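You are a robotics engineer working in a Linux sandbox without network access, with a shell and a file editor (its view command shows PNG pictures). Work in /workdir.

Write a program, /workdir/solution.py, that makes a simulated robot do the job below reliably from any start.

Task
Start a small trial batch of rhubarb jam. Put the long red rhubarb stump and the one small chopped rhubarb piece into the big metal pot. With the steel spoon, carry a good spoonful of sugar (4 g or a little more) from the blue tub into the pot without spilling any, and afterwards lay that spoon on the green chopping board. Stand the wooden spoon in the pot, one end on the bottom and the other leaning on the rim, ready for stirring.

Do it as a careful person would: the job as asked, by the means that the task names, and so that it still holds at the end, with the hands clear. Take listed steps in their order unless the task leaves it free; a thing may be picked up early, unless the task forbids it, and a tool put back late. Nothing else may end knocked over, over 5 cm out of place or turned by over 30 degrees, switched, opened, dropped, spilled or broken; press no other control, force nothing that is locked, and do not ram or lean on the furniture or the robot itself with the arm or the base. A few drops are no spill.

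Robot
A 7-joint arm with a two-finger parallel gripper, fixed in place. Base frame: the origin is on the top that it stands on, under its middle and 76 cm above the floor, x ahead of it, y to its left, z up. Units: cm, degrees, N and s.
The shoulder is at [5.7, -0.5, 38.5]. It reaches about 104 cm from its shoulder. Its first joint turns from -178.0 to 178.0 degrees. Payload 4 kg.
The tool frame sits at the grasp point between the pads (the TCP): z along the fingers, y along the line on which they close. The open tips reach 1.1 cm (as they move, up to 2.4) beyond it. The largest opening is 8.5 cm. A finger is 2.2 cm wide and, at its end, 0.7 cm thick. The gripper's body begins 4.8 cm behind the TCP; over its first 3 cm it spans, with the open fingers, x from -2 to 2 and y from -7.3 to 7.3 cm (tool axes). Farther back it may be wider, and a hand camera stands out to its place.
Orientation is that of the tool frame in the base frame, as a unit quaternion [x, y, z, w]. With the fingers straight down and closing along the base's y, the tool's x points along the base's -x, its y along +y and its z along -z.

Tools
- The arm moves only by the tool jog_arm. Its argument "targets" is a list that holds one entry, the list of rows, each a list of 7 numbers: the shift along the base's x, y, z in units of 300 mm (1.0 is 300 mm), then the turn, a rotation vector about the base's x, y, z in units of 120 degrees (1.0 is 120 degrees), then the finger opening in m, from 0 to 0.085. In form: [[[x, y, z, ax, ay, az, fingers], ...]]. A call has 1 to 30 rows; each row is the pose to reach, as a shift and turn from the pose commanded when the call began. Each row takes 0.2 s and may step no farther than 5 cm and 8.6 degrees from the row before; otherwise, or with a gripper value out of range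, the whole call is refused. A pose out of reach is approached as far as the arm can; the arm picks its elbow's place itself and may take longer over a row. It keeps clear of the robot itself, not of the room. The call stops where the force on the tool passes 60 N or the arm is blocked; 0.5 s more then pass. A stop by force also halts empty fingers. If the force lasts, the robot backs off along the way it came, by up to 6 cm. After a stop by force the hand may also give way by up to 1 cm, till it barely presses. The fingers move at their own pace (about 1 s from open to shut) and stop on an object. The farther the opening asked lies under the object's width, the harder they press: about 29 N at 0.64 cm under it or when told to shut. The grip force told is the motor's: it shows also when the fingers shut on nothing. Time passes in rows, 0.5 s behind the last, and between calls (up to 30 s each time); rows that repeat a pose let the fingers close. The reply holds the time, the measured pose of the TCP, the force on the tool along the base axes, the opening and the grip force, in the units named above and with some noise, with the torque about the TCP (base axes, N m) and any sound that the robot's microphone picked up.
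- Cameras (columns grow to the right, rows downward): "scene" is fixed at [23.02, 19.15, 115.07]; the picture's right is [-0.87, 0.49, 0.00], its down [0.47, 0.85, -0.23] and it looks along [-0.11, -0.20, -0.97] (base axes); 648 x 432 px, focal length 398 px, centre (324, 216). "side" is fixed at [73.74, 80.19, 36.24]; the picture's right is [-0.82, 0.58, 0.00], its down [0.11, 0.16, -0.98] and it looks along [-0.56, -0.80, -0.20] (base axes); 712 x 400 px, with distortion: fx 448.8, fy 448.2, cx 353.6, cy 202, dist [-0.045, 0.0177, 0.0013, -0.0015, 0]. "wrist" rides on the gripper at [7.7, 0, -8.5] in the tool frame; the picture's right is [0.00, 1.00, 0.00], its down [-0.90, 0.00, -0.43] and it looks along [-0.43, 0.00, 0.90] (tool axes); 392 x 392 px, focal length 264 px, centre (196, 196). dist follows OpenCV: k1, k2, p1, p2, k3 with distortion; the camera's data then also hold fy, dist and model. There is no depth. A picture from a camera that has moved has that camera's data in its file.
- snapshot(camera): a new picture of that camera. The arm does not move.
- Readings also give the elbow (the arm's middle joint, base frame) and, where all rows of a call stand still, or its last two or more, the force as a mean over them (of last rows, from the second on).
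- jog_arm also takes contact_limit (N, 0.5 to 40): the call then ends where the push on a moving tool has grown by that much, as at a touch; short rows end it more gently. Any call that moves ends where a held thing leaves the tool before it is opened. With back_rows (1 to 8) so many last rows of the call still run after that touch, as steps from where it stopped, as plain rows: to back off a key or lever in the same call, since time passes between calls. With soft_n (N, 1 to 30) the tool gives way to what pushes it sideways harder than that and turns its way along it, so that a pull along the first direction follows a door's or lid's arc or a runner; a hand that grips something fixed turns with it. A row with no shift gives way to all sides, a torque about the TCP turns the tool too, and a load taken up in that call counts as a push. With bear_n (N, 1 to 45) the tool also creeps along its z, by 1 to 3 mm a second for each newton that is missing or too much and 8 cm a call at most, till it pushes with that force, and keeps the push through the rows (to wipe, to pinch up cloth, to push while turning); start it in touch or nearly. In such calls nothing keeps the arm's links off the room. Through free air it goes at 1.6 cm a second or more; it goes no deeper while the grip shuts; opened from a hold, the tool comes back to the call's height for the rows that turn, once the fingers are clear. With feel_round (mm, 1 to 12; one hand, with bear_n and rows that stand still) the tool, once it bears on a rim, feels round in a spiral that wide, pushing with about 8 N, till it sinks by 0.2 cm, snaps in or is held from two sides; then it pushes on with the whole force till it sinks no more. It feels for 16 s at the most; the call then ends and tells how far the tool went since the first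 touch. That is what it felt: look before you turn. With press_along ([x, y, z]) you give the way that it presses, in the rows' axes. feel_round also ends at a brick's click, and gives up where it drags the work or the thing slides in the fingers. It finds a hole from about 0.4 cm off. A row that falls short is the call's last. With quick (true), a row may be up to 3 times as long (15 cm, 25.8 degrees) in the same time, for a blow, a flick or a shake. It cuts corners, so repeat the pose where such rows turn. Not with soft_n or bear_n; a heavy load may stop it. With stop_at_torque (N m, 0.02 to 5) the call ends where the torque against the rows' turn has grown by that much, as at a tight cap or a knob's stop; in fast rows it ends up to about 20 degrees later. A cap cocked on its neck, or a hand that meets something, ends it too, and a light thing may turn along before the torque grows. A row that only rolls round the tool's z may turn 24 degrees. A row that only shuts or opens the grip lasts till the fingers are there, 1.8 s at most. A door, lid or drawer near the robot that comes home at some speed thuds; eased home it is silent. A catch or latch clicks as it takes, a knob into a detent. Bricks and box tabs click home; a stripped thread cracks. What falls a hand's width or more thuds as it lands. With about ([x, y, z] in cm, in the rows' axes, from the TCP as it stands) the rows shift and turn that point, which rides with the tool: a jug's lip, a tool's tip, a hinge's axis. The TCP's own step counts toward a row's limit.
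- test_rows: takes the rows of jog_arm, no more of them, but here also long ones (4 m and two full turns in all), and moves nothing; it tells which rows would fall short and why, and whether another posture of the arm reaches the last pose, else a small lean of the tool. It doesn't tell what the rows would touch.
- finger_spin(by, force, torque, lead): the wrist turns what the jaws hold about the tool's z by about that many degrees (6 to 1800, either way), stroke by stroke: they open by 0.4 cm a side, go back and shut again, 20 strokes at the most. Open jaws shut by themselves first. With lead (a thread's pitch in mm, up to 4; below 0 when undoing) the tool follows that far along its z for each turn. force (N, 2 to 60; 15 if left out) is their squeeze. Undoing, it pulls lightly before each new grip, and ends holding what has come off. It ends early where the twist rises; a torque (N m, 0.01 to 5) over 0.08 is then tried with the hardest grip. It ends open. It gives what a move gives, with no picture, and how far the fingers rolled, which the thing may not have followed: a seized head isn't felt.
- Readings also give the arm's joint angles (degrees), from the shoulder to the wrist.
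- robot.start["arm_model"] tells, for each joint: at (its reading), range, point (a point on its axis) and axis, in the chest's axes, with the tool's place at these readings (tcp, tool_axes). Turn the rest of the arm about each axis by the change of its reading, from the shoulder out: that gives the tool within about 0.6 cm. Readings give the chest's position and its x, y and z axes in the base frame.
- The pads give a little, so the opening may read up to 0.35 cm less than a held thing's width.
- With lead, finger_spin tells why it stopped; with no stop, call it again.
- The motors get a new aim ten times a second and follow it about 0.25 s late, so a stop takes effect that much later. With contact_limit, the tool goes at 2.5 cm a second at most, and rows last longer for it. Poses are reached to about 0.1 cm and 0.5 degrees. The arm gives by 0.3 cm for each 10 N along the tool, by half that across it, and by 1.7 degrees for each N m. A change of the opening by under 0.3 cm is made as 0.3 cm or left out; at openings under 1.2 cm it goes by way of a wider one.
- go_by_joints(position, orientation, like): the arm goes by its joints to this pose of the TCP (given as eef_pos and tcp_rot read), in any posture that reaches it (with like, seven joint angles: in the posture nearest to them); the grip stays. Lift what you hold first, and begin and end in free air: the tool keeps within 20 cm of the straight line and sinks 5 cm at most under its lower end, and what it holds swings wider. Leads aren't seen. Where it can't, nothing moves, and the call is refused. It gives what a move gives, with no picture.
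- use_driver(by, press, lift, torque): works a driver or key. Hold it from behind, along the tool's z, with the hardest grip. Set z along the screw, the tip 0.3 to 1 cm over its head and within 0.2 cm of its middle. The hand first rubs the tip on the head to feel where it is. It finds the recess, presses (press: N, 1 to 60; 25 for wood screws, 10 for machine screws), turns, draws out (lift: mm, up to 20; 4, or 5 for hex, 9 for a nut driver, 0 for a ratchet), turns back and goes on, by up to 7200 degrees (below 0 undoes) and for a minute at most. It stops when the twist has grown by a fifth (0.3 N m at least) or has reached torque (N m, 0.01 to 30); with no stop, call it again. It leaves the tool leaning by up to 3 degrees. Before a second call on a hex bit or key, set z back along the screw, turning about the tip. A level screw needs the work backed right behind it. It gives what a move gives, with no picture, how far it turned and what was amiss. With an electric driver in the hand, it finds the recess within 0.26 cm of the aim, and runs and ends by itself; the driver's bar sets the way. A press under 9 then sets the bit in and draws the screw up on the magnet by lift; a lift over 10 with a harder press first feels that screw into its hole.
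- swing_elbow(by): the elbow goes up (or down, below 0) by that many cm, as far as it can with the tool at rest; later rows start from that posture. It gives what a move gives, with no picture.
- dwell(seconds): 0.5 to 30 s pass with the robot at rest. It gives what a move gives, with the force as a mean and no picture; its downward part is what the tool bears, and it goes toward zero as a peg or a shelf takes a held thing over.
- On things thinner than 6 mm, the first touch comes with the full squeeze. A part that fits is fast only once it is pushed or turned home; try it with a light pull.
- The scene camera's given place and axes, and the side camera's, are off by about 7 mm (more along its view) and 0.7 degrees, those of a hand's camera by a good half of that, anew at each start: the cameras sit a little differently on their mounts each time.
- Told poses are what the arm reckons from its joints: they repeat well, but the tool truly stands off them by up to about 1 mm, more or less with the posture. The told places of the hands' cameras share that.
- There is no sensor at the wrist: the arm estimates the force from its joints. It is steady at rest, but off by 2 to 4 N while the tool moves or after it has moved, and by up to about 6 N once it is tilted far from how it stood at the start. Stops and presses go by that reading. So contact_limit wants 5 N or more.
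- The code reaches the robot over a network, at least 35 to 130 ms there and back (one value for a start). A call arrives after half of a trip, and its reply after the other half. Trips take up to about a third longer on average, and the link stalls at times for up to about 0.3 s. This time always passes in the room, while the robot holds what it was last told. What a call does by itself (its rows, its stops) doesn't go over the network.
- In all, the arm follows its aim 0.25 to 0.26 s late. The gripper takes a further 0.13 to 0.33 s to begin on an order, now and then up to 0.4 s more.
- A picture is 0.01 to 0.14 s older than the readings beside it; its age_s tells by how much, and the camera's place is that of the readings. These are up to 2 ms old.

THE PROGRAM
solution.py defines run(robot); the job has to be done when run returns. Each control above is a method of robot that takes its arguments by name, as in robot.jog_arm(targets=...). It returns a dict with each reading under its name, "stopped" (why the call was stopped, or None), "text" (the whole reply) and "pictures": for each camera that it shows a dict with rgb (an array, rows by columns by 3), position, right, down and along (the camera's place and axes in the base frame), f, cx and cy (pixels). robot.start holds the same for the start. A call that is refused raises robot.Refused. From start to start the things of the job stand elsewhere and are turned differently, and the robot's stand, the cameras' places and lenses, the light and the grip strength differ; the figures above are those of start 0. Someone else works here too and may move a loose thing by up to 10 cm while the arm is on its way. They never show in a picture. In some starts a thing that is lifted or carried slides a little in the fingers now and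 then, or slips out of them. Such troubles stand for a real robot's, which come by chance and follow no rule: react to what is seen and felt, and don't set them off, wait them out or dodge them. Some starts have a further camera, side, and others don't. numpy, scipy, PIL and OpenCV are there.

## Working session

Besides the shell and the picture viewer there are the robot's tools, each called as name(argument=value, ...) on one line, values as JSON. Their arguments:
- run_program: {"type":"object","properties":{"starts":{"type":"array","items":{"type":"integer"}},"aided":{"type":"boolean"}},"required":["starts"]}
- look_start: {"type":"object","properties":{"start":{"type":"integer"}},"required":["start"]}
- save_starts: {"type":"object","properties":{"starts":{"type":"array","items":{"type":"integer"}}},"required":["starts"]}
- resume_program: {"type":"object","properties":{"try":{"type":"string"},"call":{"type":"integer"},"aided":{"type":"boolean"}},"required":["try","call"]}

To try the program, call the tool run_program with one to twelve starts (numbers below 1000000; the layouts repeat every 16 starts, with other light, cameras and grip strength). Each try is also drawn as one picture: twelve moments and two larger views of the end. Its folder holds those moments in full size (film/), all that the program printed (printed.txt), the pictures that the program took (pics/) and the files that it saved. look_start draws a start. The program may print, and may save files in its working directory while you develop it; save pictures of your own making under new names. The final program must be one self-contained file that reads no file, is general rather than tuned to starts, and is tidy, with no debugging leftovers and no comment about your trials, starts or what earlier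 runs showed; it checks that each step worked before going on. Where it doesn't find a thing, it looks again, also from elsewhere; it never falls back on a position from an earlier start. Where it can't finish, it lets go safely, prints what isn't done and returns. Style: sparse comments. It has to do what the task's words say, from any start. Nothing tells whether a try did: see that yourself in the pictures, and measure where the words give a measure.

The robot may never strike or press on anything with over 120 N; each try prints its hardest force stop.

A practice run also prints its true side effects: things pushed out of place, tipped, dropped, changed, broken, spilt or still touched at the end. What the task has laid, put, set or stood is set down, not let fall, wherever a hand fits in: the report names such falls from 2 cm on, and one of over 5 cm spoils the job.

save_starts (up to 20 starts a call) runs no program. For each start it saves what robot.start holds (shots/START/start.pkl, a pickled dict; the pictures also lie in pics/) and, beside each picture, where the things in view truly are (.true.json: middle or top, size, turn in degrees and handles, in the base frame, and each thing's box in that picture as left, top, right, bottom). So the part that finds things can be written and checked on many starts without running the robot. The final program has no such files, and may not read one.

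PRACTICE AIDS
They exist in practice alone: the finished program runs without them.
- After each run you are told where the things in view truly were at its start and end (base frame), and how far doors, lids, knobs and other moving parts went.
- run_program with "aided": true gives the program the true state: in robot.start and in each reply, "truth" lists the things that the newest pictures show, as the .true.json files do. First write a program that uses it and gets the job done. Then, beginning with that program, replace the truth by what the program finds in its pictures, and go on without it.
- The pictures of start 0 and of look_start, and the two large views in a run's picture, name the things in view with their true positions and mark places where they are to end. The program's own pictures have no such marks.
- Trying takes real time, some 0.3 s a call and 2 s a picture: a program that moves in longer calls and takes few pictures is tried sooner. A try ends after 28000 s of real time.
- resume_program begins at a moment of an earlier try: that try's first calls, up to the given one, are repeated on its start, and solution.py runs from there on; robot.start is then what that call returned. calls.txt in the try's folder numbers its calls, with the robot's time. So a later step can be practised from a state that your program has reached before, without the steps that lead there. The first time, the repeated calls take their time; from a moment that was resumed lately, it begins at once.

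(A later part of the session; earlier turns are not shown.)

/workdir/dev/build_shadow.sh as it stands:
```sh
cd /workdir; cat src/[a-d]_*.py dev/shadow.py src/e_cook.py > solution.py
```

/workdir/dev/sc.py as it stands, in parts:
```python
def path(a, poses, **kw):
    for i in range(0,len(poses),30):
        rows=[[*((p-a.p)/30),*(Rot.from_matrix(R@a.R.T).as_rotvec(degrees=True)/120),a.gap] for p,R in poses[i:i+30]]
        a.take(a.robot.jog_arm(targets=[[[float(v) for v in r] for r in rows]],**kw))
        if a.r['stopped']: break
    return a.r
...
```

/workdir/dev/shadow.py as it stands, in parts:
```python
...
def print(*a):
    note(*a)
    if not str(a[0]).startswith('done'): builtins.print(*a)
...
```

run_program(starts=[64,65,66,67,68,69])

```text
start 64: the program ran to its end; ended at 350 s after 175 calls; force stops 0; side effects: none; picture: runs/029_start64/film.png
truly, at the start (base frame, cm): rhubarb stump middle [40.0, 18.3, 1.7], turned -76.0 degrees; stock pot middle [33.0, -14.0, 8.0], turned -45.0 degrees; rhubarb piece middle [32.2, 24.3, 1.6], turned -55.0 degrees; spoon middle [-4.0, 26.6, 0.9], turned -90.0 degrees; sugar tub middle [18.0, -30.0, 7.3], turned -90.0 degrees; chopping board middle [32.6, 27.9, 0.4], turned -89.0 degrees; wooden spoon middle [32.0, 8.0, 0.8], turned 0.0 degrees; pot top [33.0, -14.0, 0.5], turned -45.0 degrees; rhubarb stalk middle [29.8, 53.7, 20.2], turned -89.0 degrees; rhubarb stalk middle [22.1, 57.8, 26.8], turned -81.0 degrees; rhubarb stalk middle [31.3, 62.0, 24.1], turned -28.0 degrees; rhubarb stalk middle [20.4, 55.2, 19.9], turned -140.0 degrees; rhubarb stalk middle [32.3, 61.1, 20.7], turned -71.0 degrees; rhubarb stalk middle [26.2, 62.6, 23.6], turned -17.0 degrees; rhubarb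 stalk middle [23.9, 53.9, 14.2], turned -85.0 degrees
truly, at the end (base frame, cm): rhubarb stump middle [31.4, -12.5, 1.4], turned 161.0 degrees; stock pot middle [33.0, -14.0, 8.0], turned -45.0 degrees; rhubarb piece middle [34.4, -10.8, 1.3], turned -123.0 degrees; spoon middle [37.3, 27.7, 1.7], turned 91.0 degrees; sugar tub middle [18.0, -30.0, 7.3], turned -90.0 degrees; chopping board middle [32.6, 27.8, 0.4], turned -89.0 degrees; wooden spoon middle [33.1, -9.6, 10.6], turned -90.0 degrees; pot top [33.0, -14.0, 0.5], turned -45.0 degrees
truly, parts that move: shutter button slides from 0 (shut) to 2 (open) mm: -0 at the start, -0 to -0 on the way, -0 at the end; bucket handle turns from 0 (shut) to 251 (open) degrees: -0 at the start, -0 to -0 on the way, -0 at the end
done: look over the table
done: put the rhubarb stump into the pot
done: put the rhubarb piece into the pot
about 6.4 g of sugar on the spoon
done: carry a spoonful of sugar into the pot
done: lay the steel spoon on the board
done: stand the wooden spoon in the pot

start 65: the program ran to its end; ended at 424 s after 195 calls; force stops 0; side effects: none; picture: runs/029_start65/film.png
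truly, at the start (base frame, cm): rhubarb stump middle [40.0, 28.3, 1.7], turned -76.0 degrees; stock pot middle [33.0, -4.0, 8.0], turned -45.0 degrees; rhubarb piece middle [32.2, 34.3, 1.6], turned -55.0 degrees; spoon middle [5.4, 27.1, 0.9], turned 71.0 degrees; sugar tub middle [18.0, -20.0, 7.3], turned -90.0 degrees; chopping board middle [32.6, 37.9, 0.4], turned -89.0 degrees; wooden spoon middle [32.0, 18.0, 0.8], turned 0.0 degrees; pot top [33.0, -4.0, 0.5], turned -45.0 degrees
truly, at the end (base frame, cm): rhubarb stump middle [31.6, -5.5, 1.4], turned -116.0 degrees; stock pot middle [33.0, -4.0, 8.0], turned -45.0 degrees; rhubarb piece middle [36.2, -5.2, 1.3], turned 140.0 degrees; spoon middle [37.5, 38.1, 1.7], turned 91.0 degrees; sugar tub middle [18.0, -20.0, 7.3], turned -90.0 degrees; chopping board middle [32.6, 37.9, 0.4], turned -89.0 degrees; wooden spoon middle [29.4, -6.0, 10.5], turned 31.0 degrees
truly, parts that move: shutter button slides from 0 (shut) to 2 (open) mm: -0 at the start, -0 to -0 on the way, -0 at the end; bucket handle turns from 0 (shut) to 251 (open) degrees: -0 at the start, -0 to -0 on the way, -0 at the end
done: look over the table
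done: put the rhubarb stump into the pot
done: put the rhubarb piece into the pot
about 7.5 g of sugar on the spoon
done: carry a spoonful of sugar into the pot
done: lay the steel spoon on the board
setback: no clear way for the arm
done: stand the wooden spoon in the pot

start 66: the program ran to its end; ended at 351 s after 175 calls; force stops 0; side effects: none; picture: runs/029_start66/film.png
truly, at the start (base frame, cm): rhubarb stump middle [40.0, 23.3, 1.7], turned -76.0 degrees; stock pot middle [33.0, -9.0, 8.0], turned -45.0 degrees; rhubarb piece middle [32.2, 29.3, 1.6], turned -55.0 degrees; spoon middle [5.0, 32.2, 0.9], turned -132.0 degrees; sugar tub middle [18.0, -25.0, 7.3], turned -90.0 degrees; chopping board middle [32.6, 32.9, 0.4], turned -89.0 degrees; wooden spoon middle [32.0, 13.0, 0.8], turned 0.0 degrees; pot top [33.0, -9.0, 0.5], turned -45.0 degrees
truly, at the end (base frame, cm): rhubarb stump middle [31.4, -10.5, 1.4], turned -117.0 degrees; stock pot middle [33.0, -9.0, 8.0], turned -45.0 degrees; rhubarb piece middle [29.9, -7.4, 1.3], turned -40.0 degrees; spoon middle [37.7, 33.6, 1.7], turned 93.0 degrees; sugar tub middle [18.0, -25.0, 7.3], turned -90.0 degrees; chopping board middle [33.0, 33.3, 0.4], turned -87.0 degrees; wooden spoon middle [30.8, -5.2, 10.6], turned -60.0 degrees; pot top [33.0, -9.0, 0.5], turned -45.0 degrees
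truly, parts that move: shutter button slides from 0 (shut) to 2 (open) mm: -0 at the start, -0 to -0 on the way, -0 at the end; bucket handle turns from 0 (shut) to 251 (open) degrees: -0 at the start, -0 to -0 on the way, -0 at the end
done: look over the table
done: put the rhubarb stump into the pot
done: put the rhubarb piece into the pot
about 7.5 g of sugar on the spoon
done: carry a spoonful of sugar into the pot
done: lay the steel spoon on the board
done: stand the wooden spoon in the pot

start 67: the program ran to its end; ended at 571 s after 286 calls; force stops 0; side effects: none; picture: runs/029_start67/film.png
truly, at the start (base frame, cm): rhubarb stump middle [40.0, 23.3, 1.7], turned -76.0 degrees; stock pot middle [33.0, -9.0, 8.0], turned -45.0 degrees; rhubarb piece middle [32.2, 29.3, 1.6], turned -55.0 degrees; spoon middle [6.2, 27.6, 0.9], turned -83.0 degrees; sugar tub middle [18.0, -25.0, 7.3], turned -90.0 degrees; chopping board middle [32.6, 32.9, 0.4], turned -89.0 degrees; wooden spoon middle [32.0, 13.0, 0.8], turned 0.0 degrees; pot top [33.0, -9.0, 0.5], turned -45.0 degrees
truly, at the end (base frame, cm): rhubarb stump middle [31.3, -10.3, 1.4], turned -137.0 degrees; stock pot middle [33.0, -9.0, 8.0], turned -45.0 degrees; rhubarb piece middle [31.5, -5.8, 1.3], turned -60.0 degrees; spoon middle [37.4, 33.4, 1.7], turned 92.0 degrees; sugar tub middle [18.0, -25.0, 7.3], turned -90.0 degrees; chopping board middle [32.6, 32.9, 0.4], turned -89.0 degrees; wooden spoon middle [30.8, -5.3, 10.6], turned -60.0 degrees; pot top [33.0, -9.0, 0.5], turned -45.0 degrees
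truly, parts that move: shutter button slides from 0 (shut) to 2 (open) mm: -0 at the start, -0 to -0 on the way, -0 at the end; bucket handle turns from 0 (shut) to 251 (open) degrees: -0 at the start, -0 to -0 on the way, -0 at the end
done: look over the table
done: put the rhubarb stump into the pot
done: put the rhubarb piece into the pot
setback: the steel spoon has been moved
setback: the steel spoon has slid in the fingers
about 8.0 g of sugar on the spoon
done: carry a spoonful of sugar into the pot
done: lay the steel spoon on the board
done: stand the wooden spoon in the pot

start 68: the program ran to its end; ended at 390 s after 178 calls; force stops 0; side effects: none; picture: runs/029_start68/film.png
truly, at the start (base frame, cm): rhubarb stump middle [16.7, 40.0, 1.7], turned 14.0 degrees; stock pot middle [49.0, 33.0, 8.0], turned 45.0 degrees; rhubarb piece middle [10.7, 32.2, 1.6], turned 35.0 degrees; spoon middle [22.9, 1.4, 0.9], turned -175.0 degrees; sugar tub middle [65.0, 18.0, 7.3], turned 0.0 degrees; chopping board middle [7.1, 32.6, 0.4], turned 1.0 degrees; wooden spoon middle [27.0, 32.0, 0.8], turned 90.0 degrees; pot top [49.0, 33.0, 0.5], turned 45.0 degrees
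truly, at the end (base frame, cm): rhubarb stump middle [47.2, 31.6, 1.4], turned -116.0 degrees; stock pot middle [49.0, 33.0, 8.0], turned 45.0 degrees; rhubarb piece middle [50.3, 29.9, 1.3], turned 160.0 degrees; spoon middle [7.0, 34.4, 1.7], turned 167.0 degrees; sugar tub middle [65.0, 18.0, 7.3], turned 0.0 degrees; chopping board middle [7.1, 32.6, 0.4], turned 1.0 degrees; wooden spoon middle [52.0, 29.9, 10.5], turned 135.0 degrees
done: look over the table
done: put the rhubarb stump into the pot
done: put the rhubarb piece into the pot
about 8.1 g of sugar on the spoon
done: carry a spoonful of sugar into the pot
done: lay the steel spoon on the board
setback: the wooden spoon has been moved
setback: no clear way for the arm
done: stand the wooden spoon in the pot

start 69: the program ran to its end; ended at 364 s after 175 calls; force stops 0; side effects: none; picture: runs/029_start69/film.png
truly, at the start (base frame, cm): rhubarb stump middle [40.0, 23.3, 1.7], turned -76.0 degrees; stock pot middle [33.0, -9.0, 8.0], turned -45.0 degrees; rhubarb piece middle [32.2, 29.3, 1.6], turned -55.0 degrees; spoon middle [10.9, 34.5, 0.9], turned 80.0 degrees; sugar tub middle [18.0, -25.0, 7.3], turned -90.0 degrees; chopping board middle [32.6, 32.9, 0.4], turned -89.0 degrees; wooden spoon middle [32.0, 13.0, 0.8], turned 0.0 degrees; pot top [33.0, -9.0, 0.5], turned -45.0 degrees
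truly, at the end (base frame, cm): rhubarb stump middle [31.3, -10.6, 1.4], turned -137.0 degrees; stock pot middle [33.0, -9.0, 8.0], turned -45.0 degrees; rhubarb piece middle [31.1, -6.0, 1.3], turned -60.0 degrees; spoon middle [37.7, 33.2, 1.7], turned 92.0 degrees; sugar tub middle [18.0, -25.0, 7.3], turned -90.0 degrees; chopping board middle [32.8, 33.1, 0.4], turned -88.0 degrees; wooden spoon middle [31.3, -7.0, 9.9], turned -44.0 degrees; pot top [33.0, -9.0, 0.5], turned -45.0 degrees
truly, parts that move: shutter button slides from 0 (shut) to 2 (open) mm: -0 at the start, -0 to -0 on the way, -0 at the end; bucket handle turns from 0 (shut) to 251 (open) degrees: -0 at the start, -0 to -0 on the way, -0 at the end
done: look over the table
done: put the rhubarb stump into the pot
done: put the rhubarb piece into the pot
about 8.6 g of sugar on the spoon
done: carry a spoonful of sugar into the pot
done: lay the steel spoon on the board
done: stand the wooden spoon in the pot
```

View /workdir/runs/029_start69/film.png

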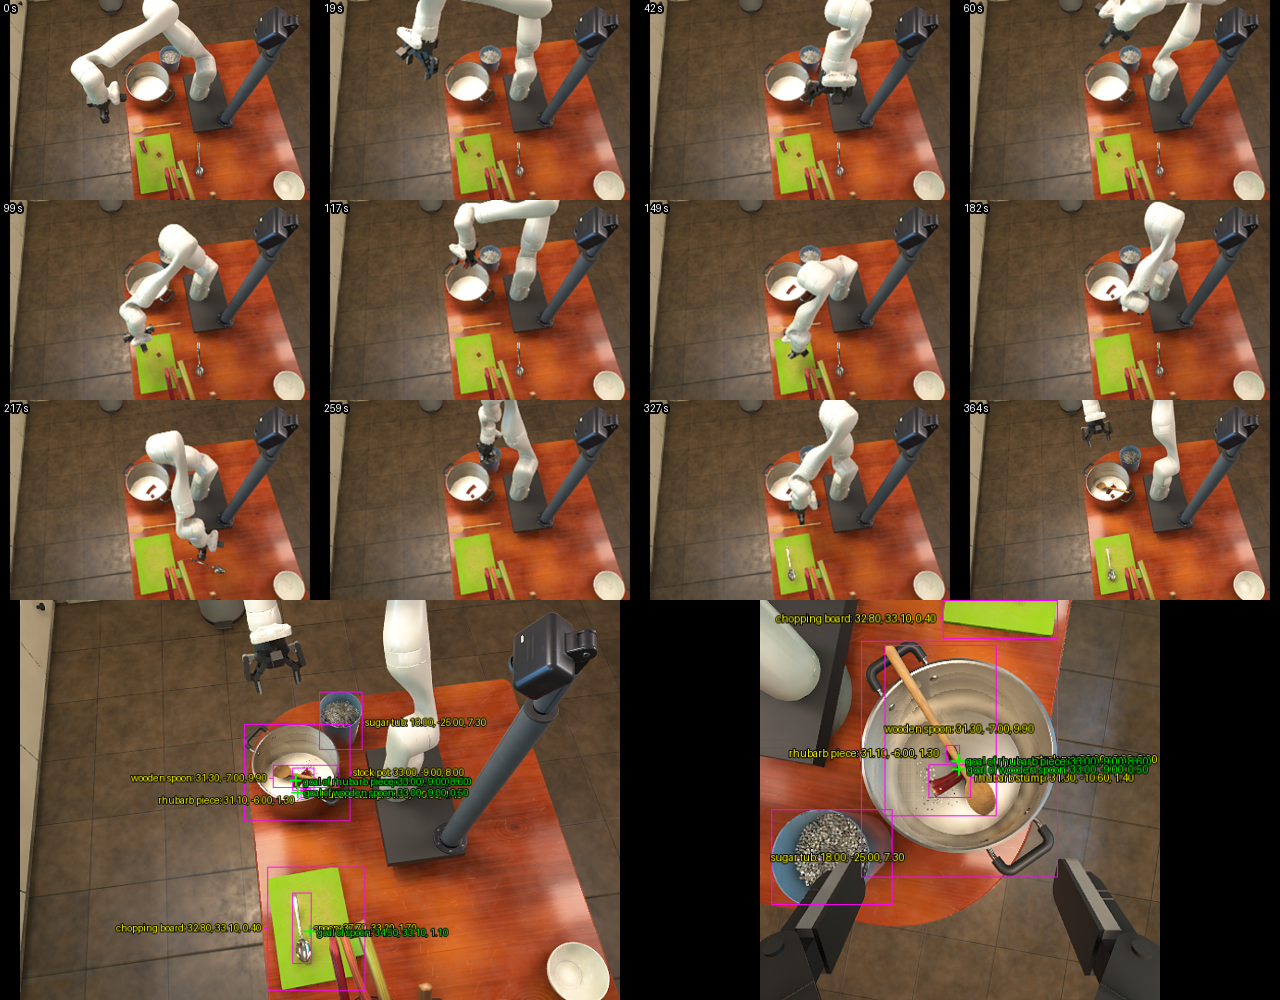

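```bash
cd /workdir && cp solution.py dev/fallback_029.py; ls runs/029_start69 runs/029_start69/film; cat runs/029_start69/printed.txt; tail -5 runs/029_start69/calls.txt
```

```text
runs/029_start69:
calls.txt
film
film.png
pics
printed.txt
solution.py

runs/029_start69/film:
00_0s.png
01_19s.png
02_42s.png
03_60s.png
04_99s.png
05_117s.png
06_149s.png
07_182s.png
08_217s.png
09_259s.png
10_327s.png
11_364s.png
done: look over the table
done: put the rhubarb stump into the pot
done: put the rhubarb piece into the pot
about 8.6 g of sugar on the spoon
done: carry a spoonful of sugar into the pot
done: lay the steel spoon on the board
done: stand the wooden spoon in the pot
171 356.2 s jog_arm
172 359.3 s jog_arm
173 361.3 s jog_arm
174 363.2 s go_by_joints
175 363.7 s snapshot
```

```bash
cd /workdir && sed -n 100,150p runs/029_start69/calls.txt; ls runs/029_start69/pics | tail -30; cat runs/029_start69/pics/$(ls runs/029_start69/pics | grep json | tail -1)
```

```text
100 187.5 s jog_arm
101 187.9 s snapshot
102 189.5 s jog_arm
103 192.2 s jog_arm
104 194.0 s jog_arm
105 195.8 s jog_arm
106 198.1 s go_by_joints
107 200.0 s go_by_joints
108 201.8 s go_by_joints
109 203.2 s jog_arm
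110 205.3 s jog_arm
111 207.1 s jog_arm
112 208.8 s jog_arm
113 211.5 s jog_arm
114 213.7 s jog_arm
115 216.8 s go_by_joints
116 220.2 s go_by_joints
117 220.7 s snapshot
118 223.0 s jog_arm
119 223.4 s snapshot
120 224.9 s jog_arm
121 227.7 s jog_arm
122 229.6 s jog_arm
123 231.4 s jog_arm
124 231.9 s snapshot
125 236.5 s go_by_joints
126 239.8 s go_by_joints
127 244.8 s go_by_joints
128 249.6 s go_by_joints
129 250.1 s snapshot
130 250.5 s snapshot
131 252.3 s jog_arm
132 258.5 s jog_arm
133 264.5 s jog_arm
134 267.8 s jog_arm
135 268.3 s snapshot
136 274.5 s jog_arm
137 275.0 s snapshot
138 279.4 s jog_arm
139 283.5 s jog_arm
140 285.3 s jog_arm
141 291.8 s jog_arm
142 292.3 s snapshot
143 296.7 s go_by_joints
144 300.9 s go_by_joints
145 303.6 s go_by_joints
146 306.3 s go_by_joints
147 306.7 s snapshot
148 310.2 s jog_arm
149 313.0 s jog_arm
150 314.8 s jog_arm
124_wrist.json
124_wrist.png
143_wrist.json
143_wrist.png
145_wrist.json
145_wrist.png
151_wrist.json
151_wrist.png
157_wrist.json
157_wrist.png
158_wrist.json
158_wrist.png
164_wrist.json
164_wrist.png
167_wrist.json
167_wrist.png
173_wrist.json
173_wrist.png
178_wrist.json
178_wrist.png
185_wrist.json
185_wrist.png
189_wrist.json
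189_wrist.png
191_wrist.json
191_wrist.png
202_wrist.json
202_wrist.png
210_wrist.json
210_wrist.png
{"position": [34.45, -16.02, 49.0], "right": [0.9844, 0.1761, 0.0014], "down": [0.1761, -0.9839, -0.0314], "along": [-0.0042, 0.0312, -0.9995], "f": 264.0, "cx": 196.0, "cy": 196.0, "age_s": 0.096}
```

```bash
cd /workdir && printf 'def run(robot):\n    pass\n' > solution.py; for s in 64 65 66 67 68 69; do python - <<E
L=[l.split() for l in open('runs/029_start$s/calls.txt')]
L=[l for l in L if l and l[0].isdigit()]
for i in range(4,len(L)-1):
    d=[float(L[j][1])-float(L[j-1][1]) for j in range(i-3,i)]
    if L[i][3]=='snapshot' and all(L[j][3]=='jog_arm' for j in range(i-4,i)) and 5.5<d[0]<7.5 and 5.5<d[1]<7.5 and 3<d[2]<4: print($s,L[i])
E
done
```

```text
64 ['138', '269.5', 's', 'snapshot']
65 ['139', '284.6', 's', 'snapshot']
66 ['138', '270.7', 's', 'snapshot']
67 ['248', '482.1', 's', 'snapshot']
68 ['116', '232.7', 's', 'snapshot']
69 ['135', '268.3', 's', 'snapshot']
```

resume_program(try="029_start69", call=135)

```text
start 69: the program ran to its end; ended at 268 s after 0 calls; force stops 0; side effects: spilled 7 ml or g; spilled 7 ml, and the words allow no drop; dessert spoon is still touched; something was spilt; picture: runs/030_start69/film.png
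truly, at the start (base frame, cm): rhubarb stump middle [40.0, 23.3, 1.7], turned -76.0 degrees; stock pot middle [33.0, -9.0, 8.0], turned -45.0 degrees; rhubarb piece middle [32.2, 29.3, 1.6], turned -55.0 degrees; spoon middle [10.9, 34.5, 0.9], turned 80.0 degrees; sugar tub middle [18.0, -25.0, 7.3], turned -90.0 degrees; chopping board middle [32.6, 32.9, 0.4], turned -89.0 degrees; wooden spoon middle [32.0, 13.0, 0.8], turned 0.0 degrees; pot top [33.0, -9.0, 0.5], turned -45.0 degrees
truly, at the end (base frame, cm): rhubarb stump middle [31.3, -10.6, 1.4], turned -137.0 degrees; stock pot middle [33.0, -9.0, 8.0], turned -45.0 degrees; rhubarb piece middle [31.1, -6.0, 1.3], turned -60.0 degrees; spoon middle [22.8, -20.1, 19.2], turned -135.0 degrees; sugar tub middle [18.0, -25.0, 7.3], turned -90.0 degrees; chopping board middle [32.8, 33.1, 0.4], turned -88.0 degrees; wooden spoon middle [32.0, 13.0, 0.8], turned 0.0 degrees
truly, parts that move: bucket handle turns from 0 (shut) to 251 (open) degrees: -0 at the start, -0 to -0 on the way, -0 at the end
```

resume_program(try="029_start64", call=138)

```text
start 64: the program ran to its end; ended at 270 s after 0 calls; force stops 0; side effects: spilled 5 ml or g; spilled 5 ml, and the words allow no drop; dessert spoon is still touched; something was spilt; picture: runs/031_start64/film.png
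truly, at the start (base frame, cm): rhubarb stump middle [40.0, 18.3, 1.7], turned -76.0 degrees; stock pot middle [33.0, -14.0, 8.0], turned -45.0 degrees; rhubarb piece middle [32.2, 24.3, 1.6], turned -55.0 degrees; spoon middle [-4.0, 26.6, 0.9], turned -90.0 degrees; sugar tub middle [18.0, -30.0, 7.3], turned -90.0 degrees; chopping board middle [32.6, 27.9, 0.4], turned -89.0 degrees; wooden spoon middle [32.0, 8.0, 0.8], turned 0.0 degrees; pot top [33.0, -14.0, 0.5], turned -45.0 degrees; rhubarb stalk middle [29.8, 53.7, 20.2], turned -89.0 degrees; rhubarb stalk middle [22.1, 57.8, 26.8], turned -81.0 degrees; rhubarb stalk middle [31.3, 62.0, 24.1], turned -28.0 degrees; rhubarb stalk middle [20.4, 55.2, 19.9], turned -140.0 degrees; rhubarb stalk middle [32.3, 61.1, 20.7], turned -71.0 degrees; rhubarb stalk middle [26.2, 62.6, 23.6], turned -17.0 degrees; rhubarb stalk middle [23.9, 53.9, 14.2], turned -85.0 degrees
truly, at the end (base frame, cm): rhubarb stump middle [31.4, -12.5, 1.4], turned 161.0 degrees; stock pot middle [33.0, -14.0, 8.0], turned -45.0 degrees; rhubarb piece middle [34.3, -11.0, 1.3], turned -120.0 degrees; spoon middle [14.6, -36.2, 19.1], turned 60.0 degrees; sugar tub middle [18.0, -30.0, 7.3], turned -90.0 degrees; chopping board middle [32.6, 27.8, 0.4], turned -89.0 degrees; wooden spoon middle [32.0, 8.0, 0.8], turned 0.0 degrees; pot top [33.0, -14.0, 0.5], turned -45.0 degrees
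truly, parts that move: bucket handle turns from 0 (shut) to 251 (open) degrees: -0 at the start, -0 to -0 on the way, -0 at the end
```

resume_program(try="029_start65", call=139)

```text
start 65: the program ran to its end; ended at 285 s after 0 calls; force stops 0; side effects: spilled 7 ml or g; spilled 7 ml, and the words allow no drop; dessert spoon is still touched; something was spilt; picture: runs/032_start65/film.png
truly, at the start (base frame, cm): rhubarb stump middle [40.0, 28.3, 1.7], turned -76.0 degrees; stock pot middle [33.0, -4.0, 8.0], turned -45.0 degrees; rhubarb piece middle [32.2, 34.3, 1.6], turned -55.0 degrees; spoon middle [5.4, 27.1, 0.9], turned 71.0 degrees; sugar tub middle [18.0, -20.0, 7.3], turned -90.0 degrees; chopping board middle [32.6, 37.9, 0.4], turned -89.0 degrees; wooden spoon middle [32.0, 18.0, 0.8], turned 0.0 degrees; pot top [33.0, -4.0, 0.5], turned -45.0 degrees
truly, at the end (base frame, cm): rhubarb stump middle [31.6, -5.5, 1.4], turned -116.0 degrees; stock pot middle [33.0, -4.0, 8.0], turned -45.0 degrees; rhubarb piece middle [36.2, -5.2, 1.3], turned 140.0 degrees; spoon middle [23.8, -16.5, 19.2], turned -150.0 degrees; sugar tub middle [18.0, -20.0, 7.3], turned -90.0 degrees; chopping board middle [32.6, 37.9, 0.4], turned -89.0 degrees; wooden spoon middle [32.0, 18.0, 0.8], turned 0.0 degrees; pot top [33.0, -4.0, 0.5], turned -45.0 degrees
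truly, parts that move: shutter button slides from 0 (shut) to 2 (open) mm: -0 at the start, -0 to -0 on the way, -0 at the end; bucket handle turns from 0 (shut) to 251 (open) degrees: -0 at the start, -0 to -0 on the way, -0 at the end
```

resume_program(try="029_start66", call=138)

```text
start 66: the program ran to its end; ended at 271 s after 0 calls; force stops 0; side effects: spilled 7 ml or g; spilled 7 ml, and the words allow no drop; dessert spoon is still touched; something was spilt; picture: runs/033_start66/film.png
truly, at the start (base frame, cm): rhubarb stump middle [40.0, 23.3, 1.7], turned -76.0 degrees; stock pot middle [33.0, -9.0, 8.0], turned -45.0 degrees; rhubarb piece middle [32.2, 29.3, 1.6], turned -55.0 degrees; spoon middle [5.0, 32.2, 0.9], turned -132.0 degrees; sugar tub middle [18.0, -25.0, 7.3], turned -90.0 degrees; chopping board middle [32.6, 32.9, 0.4], turned -89.0 degrees; wooden spoon middle [32.0, 13.0, 0.8], turned 0.0 degrees; pot top [33.0, -9.0, 0.5], turned -45.0 degrees
truly, at the end (base frame, cm): rhubarb stump middle [31.4, -10.5, 1.4], turned -117.0 degrees; stock pot middle [33.0, -9.0, 8.0], turned -45.0 degrees; rhubarb piece middle [30.0, -7.4, 1.3], turned -40.0 degrees; spoon middle [14.5, -30.8, 19.2], turned 60.0 degrees; sugar tub middle [18.0, -25.0, 7.3], turned -90.0 degrees; chopping board middle [33.0, 33.3, 0.4], turned -87.0 degrees; wooden spoon middle [32.0, 13.0, 0.8], turned 0.0 degrees; pot top [33.0, -9.0, 0.5], turned -45.0 degrees
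truly, parts that move: shutter button slides from 0 (shut) to 2 (open) mm: -0 at the start, -0 to -0 on the way, -0 at the end; bucket handle turns from 0 (shut) to 251 (open) degrees: -0 at the start, -0 to -0 on the way, -0 at the end
```

resume_program(try="029_start67", call=248)

```text
start 67: the program ran to its end; ended at 482 s after 0 calls; force stops 0; side effects: spilled 7 ml or g; spilled 7 ml, and the words allow no drop; dessert spoon is still touched; something was spilt; picture: runs/034_start67/film.png
truly, at the start (base frame, cm): rhubarb stump middle [40.0, 23.3, 1.7], turned -76.0 degrees; stock pot middle [33.0, -9.0, 8.0], turned -45.0 degrees; rhubarb piece middle [32.2, 29.3, 1.6], turned -55.0 degrees; spoon middle [6.2, 27.6, 0.9], turned -83.0 degrees; sugar tub middle [18.0, -25.0, 7.3], turned -90.0 degrees; chopping board middle [32.6, 32.9, 0.4], turned -89.0 degrees; wooden spoon middle [32.0, 13.0, 0.8], turned 0.0 degrees; pot top [33.0, -9.0, 0.5], turned -45.0 degrees
truly, at the end (base frame, cm): rhubarb stump middle [31.3, -10.3, 1.4], turned -137.0 degrees; stock pot middle [33.0, -9.0, 8.0], turned -45.0 degrees; rhubarb piece middle [31.5, -5.8, 1.3], turned -60.0 degrees; spoon middle [22.8, -20.0, 19.2], turned -135.0 degrees; sugar tub middle [18.0, -25.0, 7.3], turned -90.0 degrees; chopping board middle [32.6, 32.9, 0.4], turned -89.0 degrees; wooden spoon middle [32.0, 13.0, 0.8], turned 0.0 degrees; pot top [33.0, -9.0, 0.5], turned -45.0 degrees
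truly, parts that move: shutter button slides from 0 (shut) to 2 (open) mm: -0 at the start, -0 to -0 on the way, -0 at the end; bucket handle turns from 0 (shut) to 251 (open) degrees: -0 at the start, -0 to -0 on the way, -0 at the end
```

resume_program(try="029_start68", call=116)

```text
start 68: the program ran to its end; ended at 233 s after 0 calls; force stops 0; side effects: spilled 5 ml or g; spilled 5 ml, and the words allow no drop; dessert spoon is still touched; something was spilt; picture: runs/035_start68/film.png
truly, at the start (base frame, cm): rhubarb stump middle [16.7, 40.0, 1.7], turned 14.0 degrees; stock pot middle [49.0, 33.0, 8.0], turned 45.0 degrees; rhubarb piece middle [10.7, 32.2, 1.6], turned 35.0 degrees; spoon middle [22.9, 1.4, 0.9], turned -175.0 degrees; sugar tub middle [65.0, 18.0, 7.3], turned 0.0 degrees; chopping board middle [7.1, 32.6, 0.4], turned 1.0 degrees; wooden spoon middle [27.0, 32.0, 0.8], turned 90.0 degrees; pot top [49.0, 33.0, 0.5], turned 45.0 degrees
truly, at the end (base frame, cm): rhubarb stump middle [47.2, 31.6, 1.4], turned -116.0 degrees; stock pot middle [49.0, 33.0, 8.0], turned 45.0 degrees; rhubarb piece middle [50.3, 29.9, 1.3], turned 160.0 degrees; spoon middle [64.8, 11.1, 19.2], turned 90.0 degrees; sugar tub middle [65.0, 18.0, 7.3], turned 0.0 degrees; chopping board middle [7.2, 32.6, 0.4], turned 1.0 degrees; wooden spoon middle [27.0, 32.0, 0.8], turned 90.0 degrees; pot top [49.0, 33.0, 0.5], turned 45.0 degrees
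```

```bash
cd /workdir && cp dev/fallback_029.py solution.py && cat > dev/loaded.py <<'E'
import glob,numpy as np,cv2,json,os
def loaded(run):
    L=[l.split() for l in open(f'/workdir/runs/{run}/calls.txt')]
    L=[l for l in L if l and l[0].isdigit()]
    pics=sorted(glob.glob(f'/workdir/runs/{run}/pics/*_wrist.png'),key=lambda p:int(os.path.basename(p).split('_')[0]))
    snaps=[i for i,l in enumerate(L) if l[3]=='snapshot']
    if len(pics)==len(snaps)+1: pics=pics[1:]
    out=[]
    for i in range(4,len(L)):
        d=[float(L[j][1])-float(L[j-1][1]) for j in range(i-3,i)]
        if L[i][3]=='snapshot' and all(L[j][3]=='jog_arm' for j in range(i-4,i)) and 5.5<d[0]<7.5 and 5.5<d[1]<7.5 and 3<d[2]<4.5:
            out.append((int(L[i][0]),pics[snaps.index(i)] if len(pics)==len(snaps) else None))
    return out,len(pics),len(snaps)
if __name__=='__main__':
    import sys
    tiles=[]
    for run in sys.argv[1:]:
        o,a,b=loaded(run); print(run,o,a,b)
        for k,p in o:
            if p:
                im=cv2.imread(p)[110:250,126:266]
                im=cv2.resize(im,None,fx=3,fy=3,interpolation=cv2.INTER_CUBIC)
                cv2.putText(im,f'{run[4:]} {k}',(5,20),0,0.6,(0,255,0),2)
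                tiles.append(im)
    while len(tiles)%3: tiles.append(0*tiles[0])
    cv2.imwrite('/workdir/pics/pick.png',np.vstack([np.hstack(tiles[i:i+3]) for i in range(0,len(tiles),3)]))
E
python dev/loaded.py 029_start6{4,5,6,7,8,9}
```

```text
029_start64 [(138, '/workdir/runs/029_start64/pics/167_wrist.png')] 50 50
029_start65 [(139, '/workdir/runs/029_start65/pics/170_wrist.png')] 52 52
029_start66 [(138, '/workdir/runs/029_start66/pics/168_wrist.png')] 50 50
029_start67 [(248, '/workdir/runs/029_start67/pics/288_wrist.png')] 69 69
029_start68 [(116, '/workdir/runs/029_start68/pics/142_wrist.png')] 52 52
029_start69 [(135, '/workdir/runs/029_start69/pics/164_wrist.png')] 50 50
```

View /workdir/pics/pick.png

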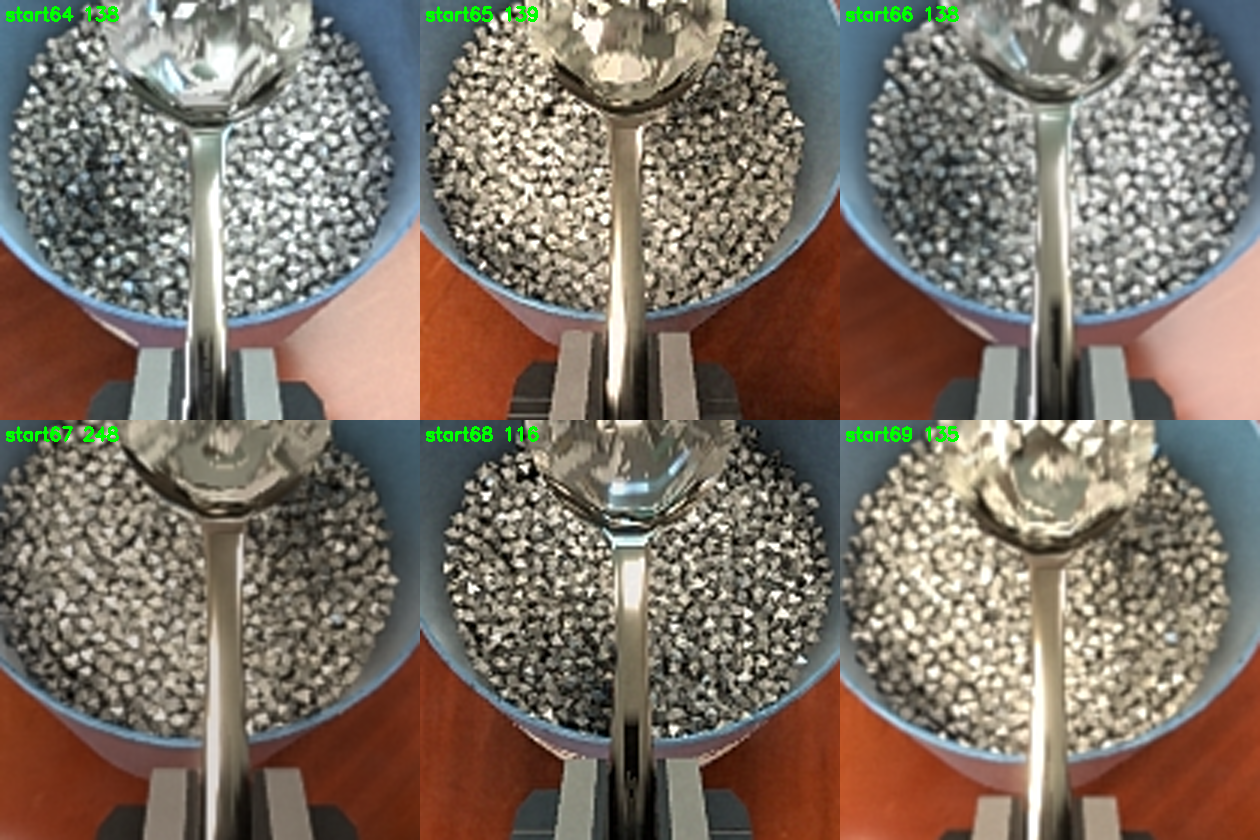

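```bash
cd /workdir && sed -i 's/\[110:250,126:266\]/[50:155,144:249]/; s/fx=3,fy=3/fx=4,fy=4/' dev/loaded.py && python dev/loaded.py 029_start6{4,5,6,7,8,9}
```

```text
029_start64 [(138, '/workdir/runs/029_start64/pics/167_wrist.png')] 50 50
029_start65 [(139, '/workdir/runs/029_start65/pics/170_wrist.png')] 52 52
029_start66 [(138, '/workdir/runs/029_start66/pics/168_wrist.png')] 50 50
029_start67 [(248, '/workdir/runs/029_start67/pics/288_wrist.png')] 69 69
029_start68 [(116, '/workdir/runs/029_start68/pics/142_wrist.png')] 52 52
029_start69 [(135, '/workdir/runs/029_start69/pics/164_wrist.png')] 50 50
```

View /workdir/pics/pick.png

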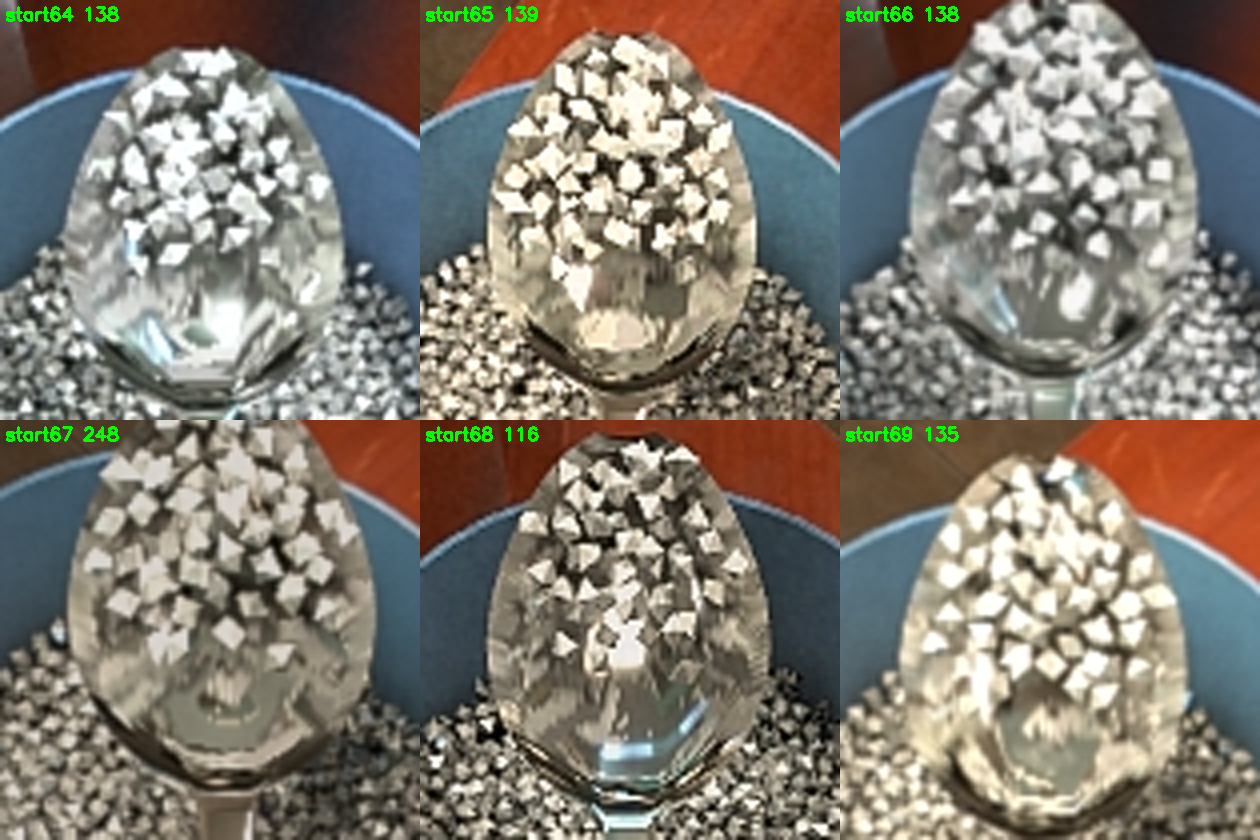

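```bash
cd /workdir && cat dev/shadow.py && sh dev/build_shadow.sh
```

```text
import pickle, time, builtins
TRUE = {STUMP: 'rhubarb stump', PIECE: 'rhubarb piece', STEEL: 'spoon', WOOD: 'wooden spoon', POT: 'stock pot', TUB: 'sugar tub', BOARD: 'chopping board'}
def note(*a):
    with open('shadow.txt', 'a') as f: builtins.print(*a, file=f)
def print(*a):
    note(*a)
    if not str(a[0]).startswith('done'): builtins.print(*a)
def true_pose(name, truth):
    for t in truth:
        if t['name'] == TRUE[name]:
            T = placed(t['centre'][0], t['centre'][1], t['foot_top_z'][0], t['yaw'])
            return T @ shift(0, 1.75, 0) if name == BOARD else T
def err(name,T,G):
    if T is None or G is None: return 'none'
    if name==STUMP: G=G@shift(0,.35,0)
    E=np.linalg.inv(G)@T; p={PIECE:90,BOARD:180,POT:180}.get(name,360)
    return f'dx {E[0,3]:5.2f} dy {E[1,3]:5.2f} dz {E[2,3]:5.2f} yaw {(yaw_of(E)+p/2)%p-p/2:6.1f}' if name not in (TUB,) else f'dx {T[0,3]-G[0,3]:5.2f} dy {T[1,3]-G[1,3]:5.2f}'
class Tap:
    def __init__(s, robot): s.robot, s.count = robot, 0
    def __getattr__(s, n):
        f = getattr(s.robot, n)
        if n not in ('jog_arm', 'snapshot', 'go_by_joints', 'dwell'): return f
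        def g(**k):
            s.count += 1; s.last = f(**k); return s.last
        return g
class Arm(Arm):
    def __init__(self, robot, room): super().__init__(Tap(robot), room)
class Eyes(Eyes):
    def __init__(self, robot, arm, room):
        super().__init__(arm.robot, arm, room); self.log = []
        np.set_printoptions(precision=2, suppress=True, linewidth=200)
    def dump(self):
        pickle.dump(dict(log=self.log, start=self.robot.start, off=self.offset, cast=self.cast, bare_map=None if self.bare_map is None else self.bare_map.astype(np.float32), clutter=None if self.room.clutter is None else self.room.clutter.data), open('log.pkl', 'wb'))
    def shoot(self):
        v = super().shoot(); r = self.robot.last
        t = r.get('truth', [])
        v.truth = t['things'] if isinstance(t, dict) else t
        v.entry = dict(view=r['pictures']['wrist'], pose=self.arm.pose.copy(), q=self.arm.q.copy(), call=self.robot.count, gap=self.arm.gap, truth=v.truth, held=self.arm.held, in_hand=self.arm.in_hand, as_taken=self.arm.as_taken, use=[], things=dict(self.things))
        v.k = len(self.log); self.log.append(v.entry); self.last = v; v.tag = f'  {v.k:3}/{self.robot.count:<3}'
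        if v.k > 20: self.dump()
        return v
    def calibrate(self, views):
        super().calibrate(views)
        for v in views: v.entry['use'].append(('survey',))
        note('  offset', self.offset, 'cast', self.cast)
    def find(self, name, views, near=None, reach=85):
        ok = super().find(name, views, near, reach)
        for v in views: v.entry['use'].append(('find', name, near, reach))
        note(views[-1 if len(views) == 4 else 0].tag + 'v' * (len(views) == 4), f'{name:15} {self.hunch[1]:.2f}', err(name, self.things.get(name), true_pose(name, sum([v.truth for v in views[::-1]], []))) if ok else 'NOT FOUND ' + err(name, self.hunch[0], true_pose(name, sum([v.truth for v in views[::-1]], []))), '' if near is None or not ok else np.array(apart(near, self.things[name])))
        return ok
    def check_hold(self):
        before = self.arm.in_hand
        v, T = super().check_hold()
        v.entry['use'].append(('hold',)); v.entry['fit'] = T
        E = np.linalg.inv(before) @ self.arm.in_hand
        note(v.tag, f'hold gap {self.arm.gap} change', E[:3, 3], round(np.degrees(np.arcsin(-E[2, 0])), 1), 'roll', round(np.degrees(np.arcsin(E[2, 1]))), 'true centre', [((np.linalg.inv(v.hand @ self.arm.in_hand) @ [*t['centre'], 1])[:3], t['tilt']) for t in v.truth if t['name'] == 'spoon'])
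        return v, T
    def sugar_level(self, views):
        for v in views: v.entry['use'].append(('level',))
        z = super().sugar_level(views); note('  level', z)
        return z
    def sugar_on_spoon(self):
        g = super().sugar_on_spoon(); self.last.entry['use'].append(('load', g)); self.dump(); note(self.last.tag, f'load {g:.1f}')
        return g
```

run_program(starts=[65,68,70,71,72,73], aided=true)

```text
start 65: the program ran to its end; ended at 429 s after 202 calls; force stops 0; side effects: none; picture: runs/036_start65/film.png
truly, at the start (base frame, cm): rhubarb stump middle [40.0, 28.3, 1.7], turned -76.0 degrees; stock pot middle [33.0, -4.0, 8.0], turned -45.0 degrees; rhubarb piece middle [32.2, 34.3, 1.6], turned -55.0 degrees; spoon middle [5.4, 27.1, 0.9], turned 71.0 degrees; sugar tub middle [18.0, -20.0, 7.3], turned -90.0 degrees; chopping board middle [32.6, 37.9, 0.4], turned -89.0 degrees; wooden spoon middle [32.0, 18.0, 0.8], turned 0.0 degrees; pot top [33.0, -4.0, 0.5], turned -45.0 degrees
truly, at the end (base frame, cm): rhubarb stump middle [31.5, -5.5, 1.4], turned -117.0 degrees; stock pot middle [33.0, -4.0, 8.0], turned -45.0 degrees; rhubarb piece middle [36.1, -5.2, 1.3], turned 141.0 degrees; spoon middle [37.4, 38.0, 1.7], turned 92.0 degrees; sugar tub middle [18.0, -20.0, 7.3], turned -90.0 degrees; chopping board middle [32.6, 37.9, 0.4], turned -89.0 degrees; wooden spoon middle [29.6, -6.0, 10.4], turned 31.0 degrees
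truly, parts that move: shutter button slides from 0 (shut) to 2 (open) mm: -0 at the start, -0 to -0 on the way, -0 at the end; bucket handle turns from 0 (shut) to 251 (open) degrees: -0 at the start, -0 to -0 on the way, -0 at the end
about 9.1 g of sugar on the spoon
about 6.7 g of sugar on the spoon
setback: no clear way for the arm

start 68: the program ran to its end; ended at 362 s after 172 calls; force stops 0; side effects: none; picture: runs/036_start68/film.png
truly, at the start (base frame, cm): rhubarb stump middle [16.7, 40.0, 1.7], turned 14.0 degrees; stock pot middle [49.0, 33.0, 8.0], turned 45.0 degrees; rhubarb piece middle [10.7, 32.2, 1.6], turned 35.0 degrees; spoon middle [22.9, 1.4, 0.9], turned -175.0 degrees; sugar tub middle [65.0, 18.0, 7.3], turned 0.0 degrees; chopping board middle [7.1, 32.6, 0.4], turned 1.0 degrees; wooden spoon middle [27.0, 32.0, 0.8], turned 90.0 degrees; pot top [49.0, 33.0, 0.5], turned 45.0 degrees
truly, at the end (base frame, cm): rhubarb stump middle [47.2, 31.7, 1.4], turned -117.0 degrees; stock pot middle [49.0, 33.0, 8.0], turned 45.0 degrees; rhubarb piece middle [50.4, 30.0, 1.3], turned 140.0 degrees; spoon middle [6.8, 34.8, 1.7], turned 168.0 degrees; sugar tub middle [65.0, 18.0, 7.3], turned 0.0 degrees; chopping board middle [6.8, 32.9, 0.4], turned 3.0 degrees; wooden spoon middle [52.0, 30.0, 10.5], turned 135.0 degrees
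about 8.1 g of sugar on the spoon
setback: no clear way for the arm

start 70: the program ran to its end; ended at 393 s after 180 calls; force stops 0; side effects: none; picture: runs/036_start70/film.png
truly, at the start (base frame, cm): rhubarb stump middle [40.0, 23.3, 1.7], turned -76.0 degrees; stock pot middle [33.0, -9.0, 8.0], turned -45.0 degrees; rhubarb piece middle [32.2, 29.3, 1.6], turned -55.0 degrees; spoon middle [13.7, 27.6, 0.9], turned -90.0 degrees; sugar tub middle [18.0, -25.0, 7.3], turned -90.0 degrees; chopping board middle [32.6, 32.9, 0.4], turned -89.0 degrees; wooden spoon middle [32.0, 13.0, 0.8], turned 0.0 degrees; pot top [33.0, -9.0, 0.5], turned -45.0 degrees
truly, at the end (base frame, cm): rhubarb stump middle [31.3, -10.4, 1.4], turned -137.0 degrees; stock pot middle [33.0, -9.0, 8.0], turned -45.0 degrees; rhubarb piece middle [31.3, -5.9, 1.3], turned -60.0 degrees; spoon middle [37.3, 32.7, 1.7], turned 92.0 degrees; sugar tub middle [18.0, -25.0, 7.3], turned -90.0 degrees; chopping board middle [32.6, 32.9, 0.4], turned -89.0 degrees; wooden spoon middle [31.0, -5.3, 10.5], turned -60.0 degrees; pot top [33.0, -9.0, 0.5], turned -45.0 degrees
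truly, parts that move: shutter button slides from 0 (shut) to 2 (open) mm: -0 at the start, -0 to -0 on the way, -0 at the end
about 9.0 g of sugar on the spoon
about 6.0 g of sugar on the spoon

start 71: the program ran to its end; ended at 455 s after 234 calls; force stops 0; side effects: none; picture: runs/036_start71/film.png
truly, at the start (base frame, cm): rhubarb stump middle [40.0, 23.3, 1.7], turned -76.0 degrees; stock pot middle [33.0, -9.0, 8.0], turned -45.0 degrees; rhubarb piece middle [32.2, 29.3, 1.6], turned -55.0 degrees; spoon middle [-4.9, 36.8, 0.9], turned -160.0 degrees; sugar tub middle [18.0, -25.0, 7.3], turned -90.0 degrees; chopping board middle [32.6, 32.9, 0.4], turned -89.0 degrees; wooden spoon middle [32.0, 13.0, 0.8], turned 0.0 degrees; pot top [33.0, -9.0, 0.5], turned -45.0 degrees
truly, at the end (base frame, cm): rhubarb stump middle [31.3, -10.4, 1.4], turned -137.0 degrees; stock pot middle [33.0, -9.0, 8.0], turned -45.0 degrees; rhubarb piece middle [31.5, -6.0, 1.3], turned -60.0 degrees; spoon middle [37.4, 32.5, 1.7], turned 91.0 degrees; sugar tub middle [18.0, -25.0, 7.3], turned -90.0 degrees; chopping board middle [32.6, 32.9, 0.4], turned -89.0 degrees; wooden spoon middle [30.9, -5.2, 10.6], turned -60.0 degrees
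truly, parts that move: shutter button slides from 0 (shut) to 2 (open) mm: -0 at the start, -0 to -0 on the way, -0 at the end; bucket handle turns from 0 (shut) to 251 (open) degrees: -0 at the start, -0 to -0 on the way, -0 at the end
setback: the steel spoon has been moved
setback: no clear way for the arm
setback: the steel spoon slipped out of the fingers
about 6.2 g of sugar on the spoon

start 72: the program ran to its end; ended at 357 s after 174 calls; force stops 0; side effects: none; picture: runs/036_start72/film.png
truly, at the start (base frame, cm): rhubarb stump middle [40.0, 23.3, 1.7], turned -76.0 degrees; stock pot middle [33.0, -9.0, 8.0], turned -45.0 degrees; rhubarb piece middle [32.2, 29.3, 1.6], turned -55.0 degrees; spoon middle [1.6, 35.3, 0.9], turned 106.0 degrees; sugar tub middle [18.0, -25.0, 7.3], turned -90.0 degrees; chopping board middle [32.6, 32.9, 0.4], turned -89.0 degrees; wooden spoon middle [32.0, 13.0, 0.8], turned 0.0 degrees; pot top [33.0, -9.0, 0.5], turned -45.0 degrees
truly, at the end (base frame, cm): rhubarb stump middle [31.2, -10.5, 1.4], turned -137.0 degrees; stock pot middle [33.0, -9.0, 8.0], turned -45.0 degrees; rhubarb piece middle [31.2, -5.9, 1.3], turned -80.0 degrees; spoon middle [37.3, 32.7, 1.7], turned 91.0 degrees; sugar tub middle [18.0, -25.0, 7.3], turned -90.0 degrees; chopping board middle [32.6, 32.9, 0.4], turned -89.0 degrees; wooden spoon middle [30.9, -5.4, 10.5], turned -60.0 degrees; pot top [33.0, -9.0, 0.5], turned -45.0 degrees
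truly, parts that move: shutter button slides from 0 (shut) to 2 (open) mm: -0 at the start, -0 to -0 on the way, -0 at the end; bucket handle turns from 0 (shut) to 251 (open) degrees: -0 at the start, -0 to -0 on the way, -0 at the end
about 8.5 g of sugar on the spoon

start 73: the program ran to its end; ended at 422 s after 207 calls; force stops 0; side effects: none; picture: runs/036_start73/film.png
truly, at the start (base frame, cm): rhubarb stump middle [40.0, 23.3, 1.7], turned -76.0 degrees; stock pot middle [33.0, -9.0, 8.0], turned -45.0 degrees; rhubarb piece middle [32.2, 29.3, 1.6], turned -55.0 degrees; spoon middle [1.9, 38.2, 0.9], turned -11.0 degrees; sugar tub middle [18.0, -25.0, 7.3], turned -90.0 degrees; chopping board middle [32.6, 32.9, 0.4], turned -89.0 degrees; wooden spoon middle [32.0, 13.0, 0.8], turned 0.0 degrees; pot top [33.0, -9.0, 0.5], turned -45.0 degrees
truly, at the end (base frame, cm): rhubarb stump middle [31.2, -10.5, 1.4], turned -136.0 degrees; stock pot middle [33.0, -9.0, 8.0], turned -45.0 degrees; rhubarb piece middle [31.3, -5.9, 1.3], turned -60.0 degrees; spoon middle [37.3, 33.0, 1.7], turned 92.0 degrees; sugar tub middle [18.0, -25.0, 7.3], turned -90.0 degrees; chopping board middle [32.6, 32.9, 0.4], turned -89.0 degrees; wooden spoon middle [30.8, -5.1, 10.6], turned -60.0 degrees
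truly, parts that move: shutter button slides from 0 (shut) to 2 (open) mm: -0 at the start, -0 to -0 on the way, -0 at the end; bucket handle turns from 0 (shut) to 251 (open) degrees: -0 at the start, -0 to -0 on the way, -0 at the end
setback: the fingers missed the steel spoon
about 8.8 g of sugar on the spoon
```

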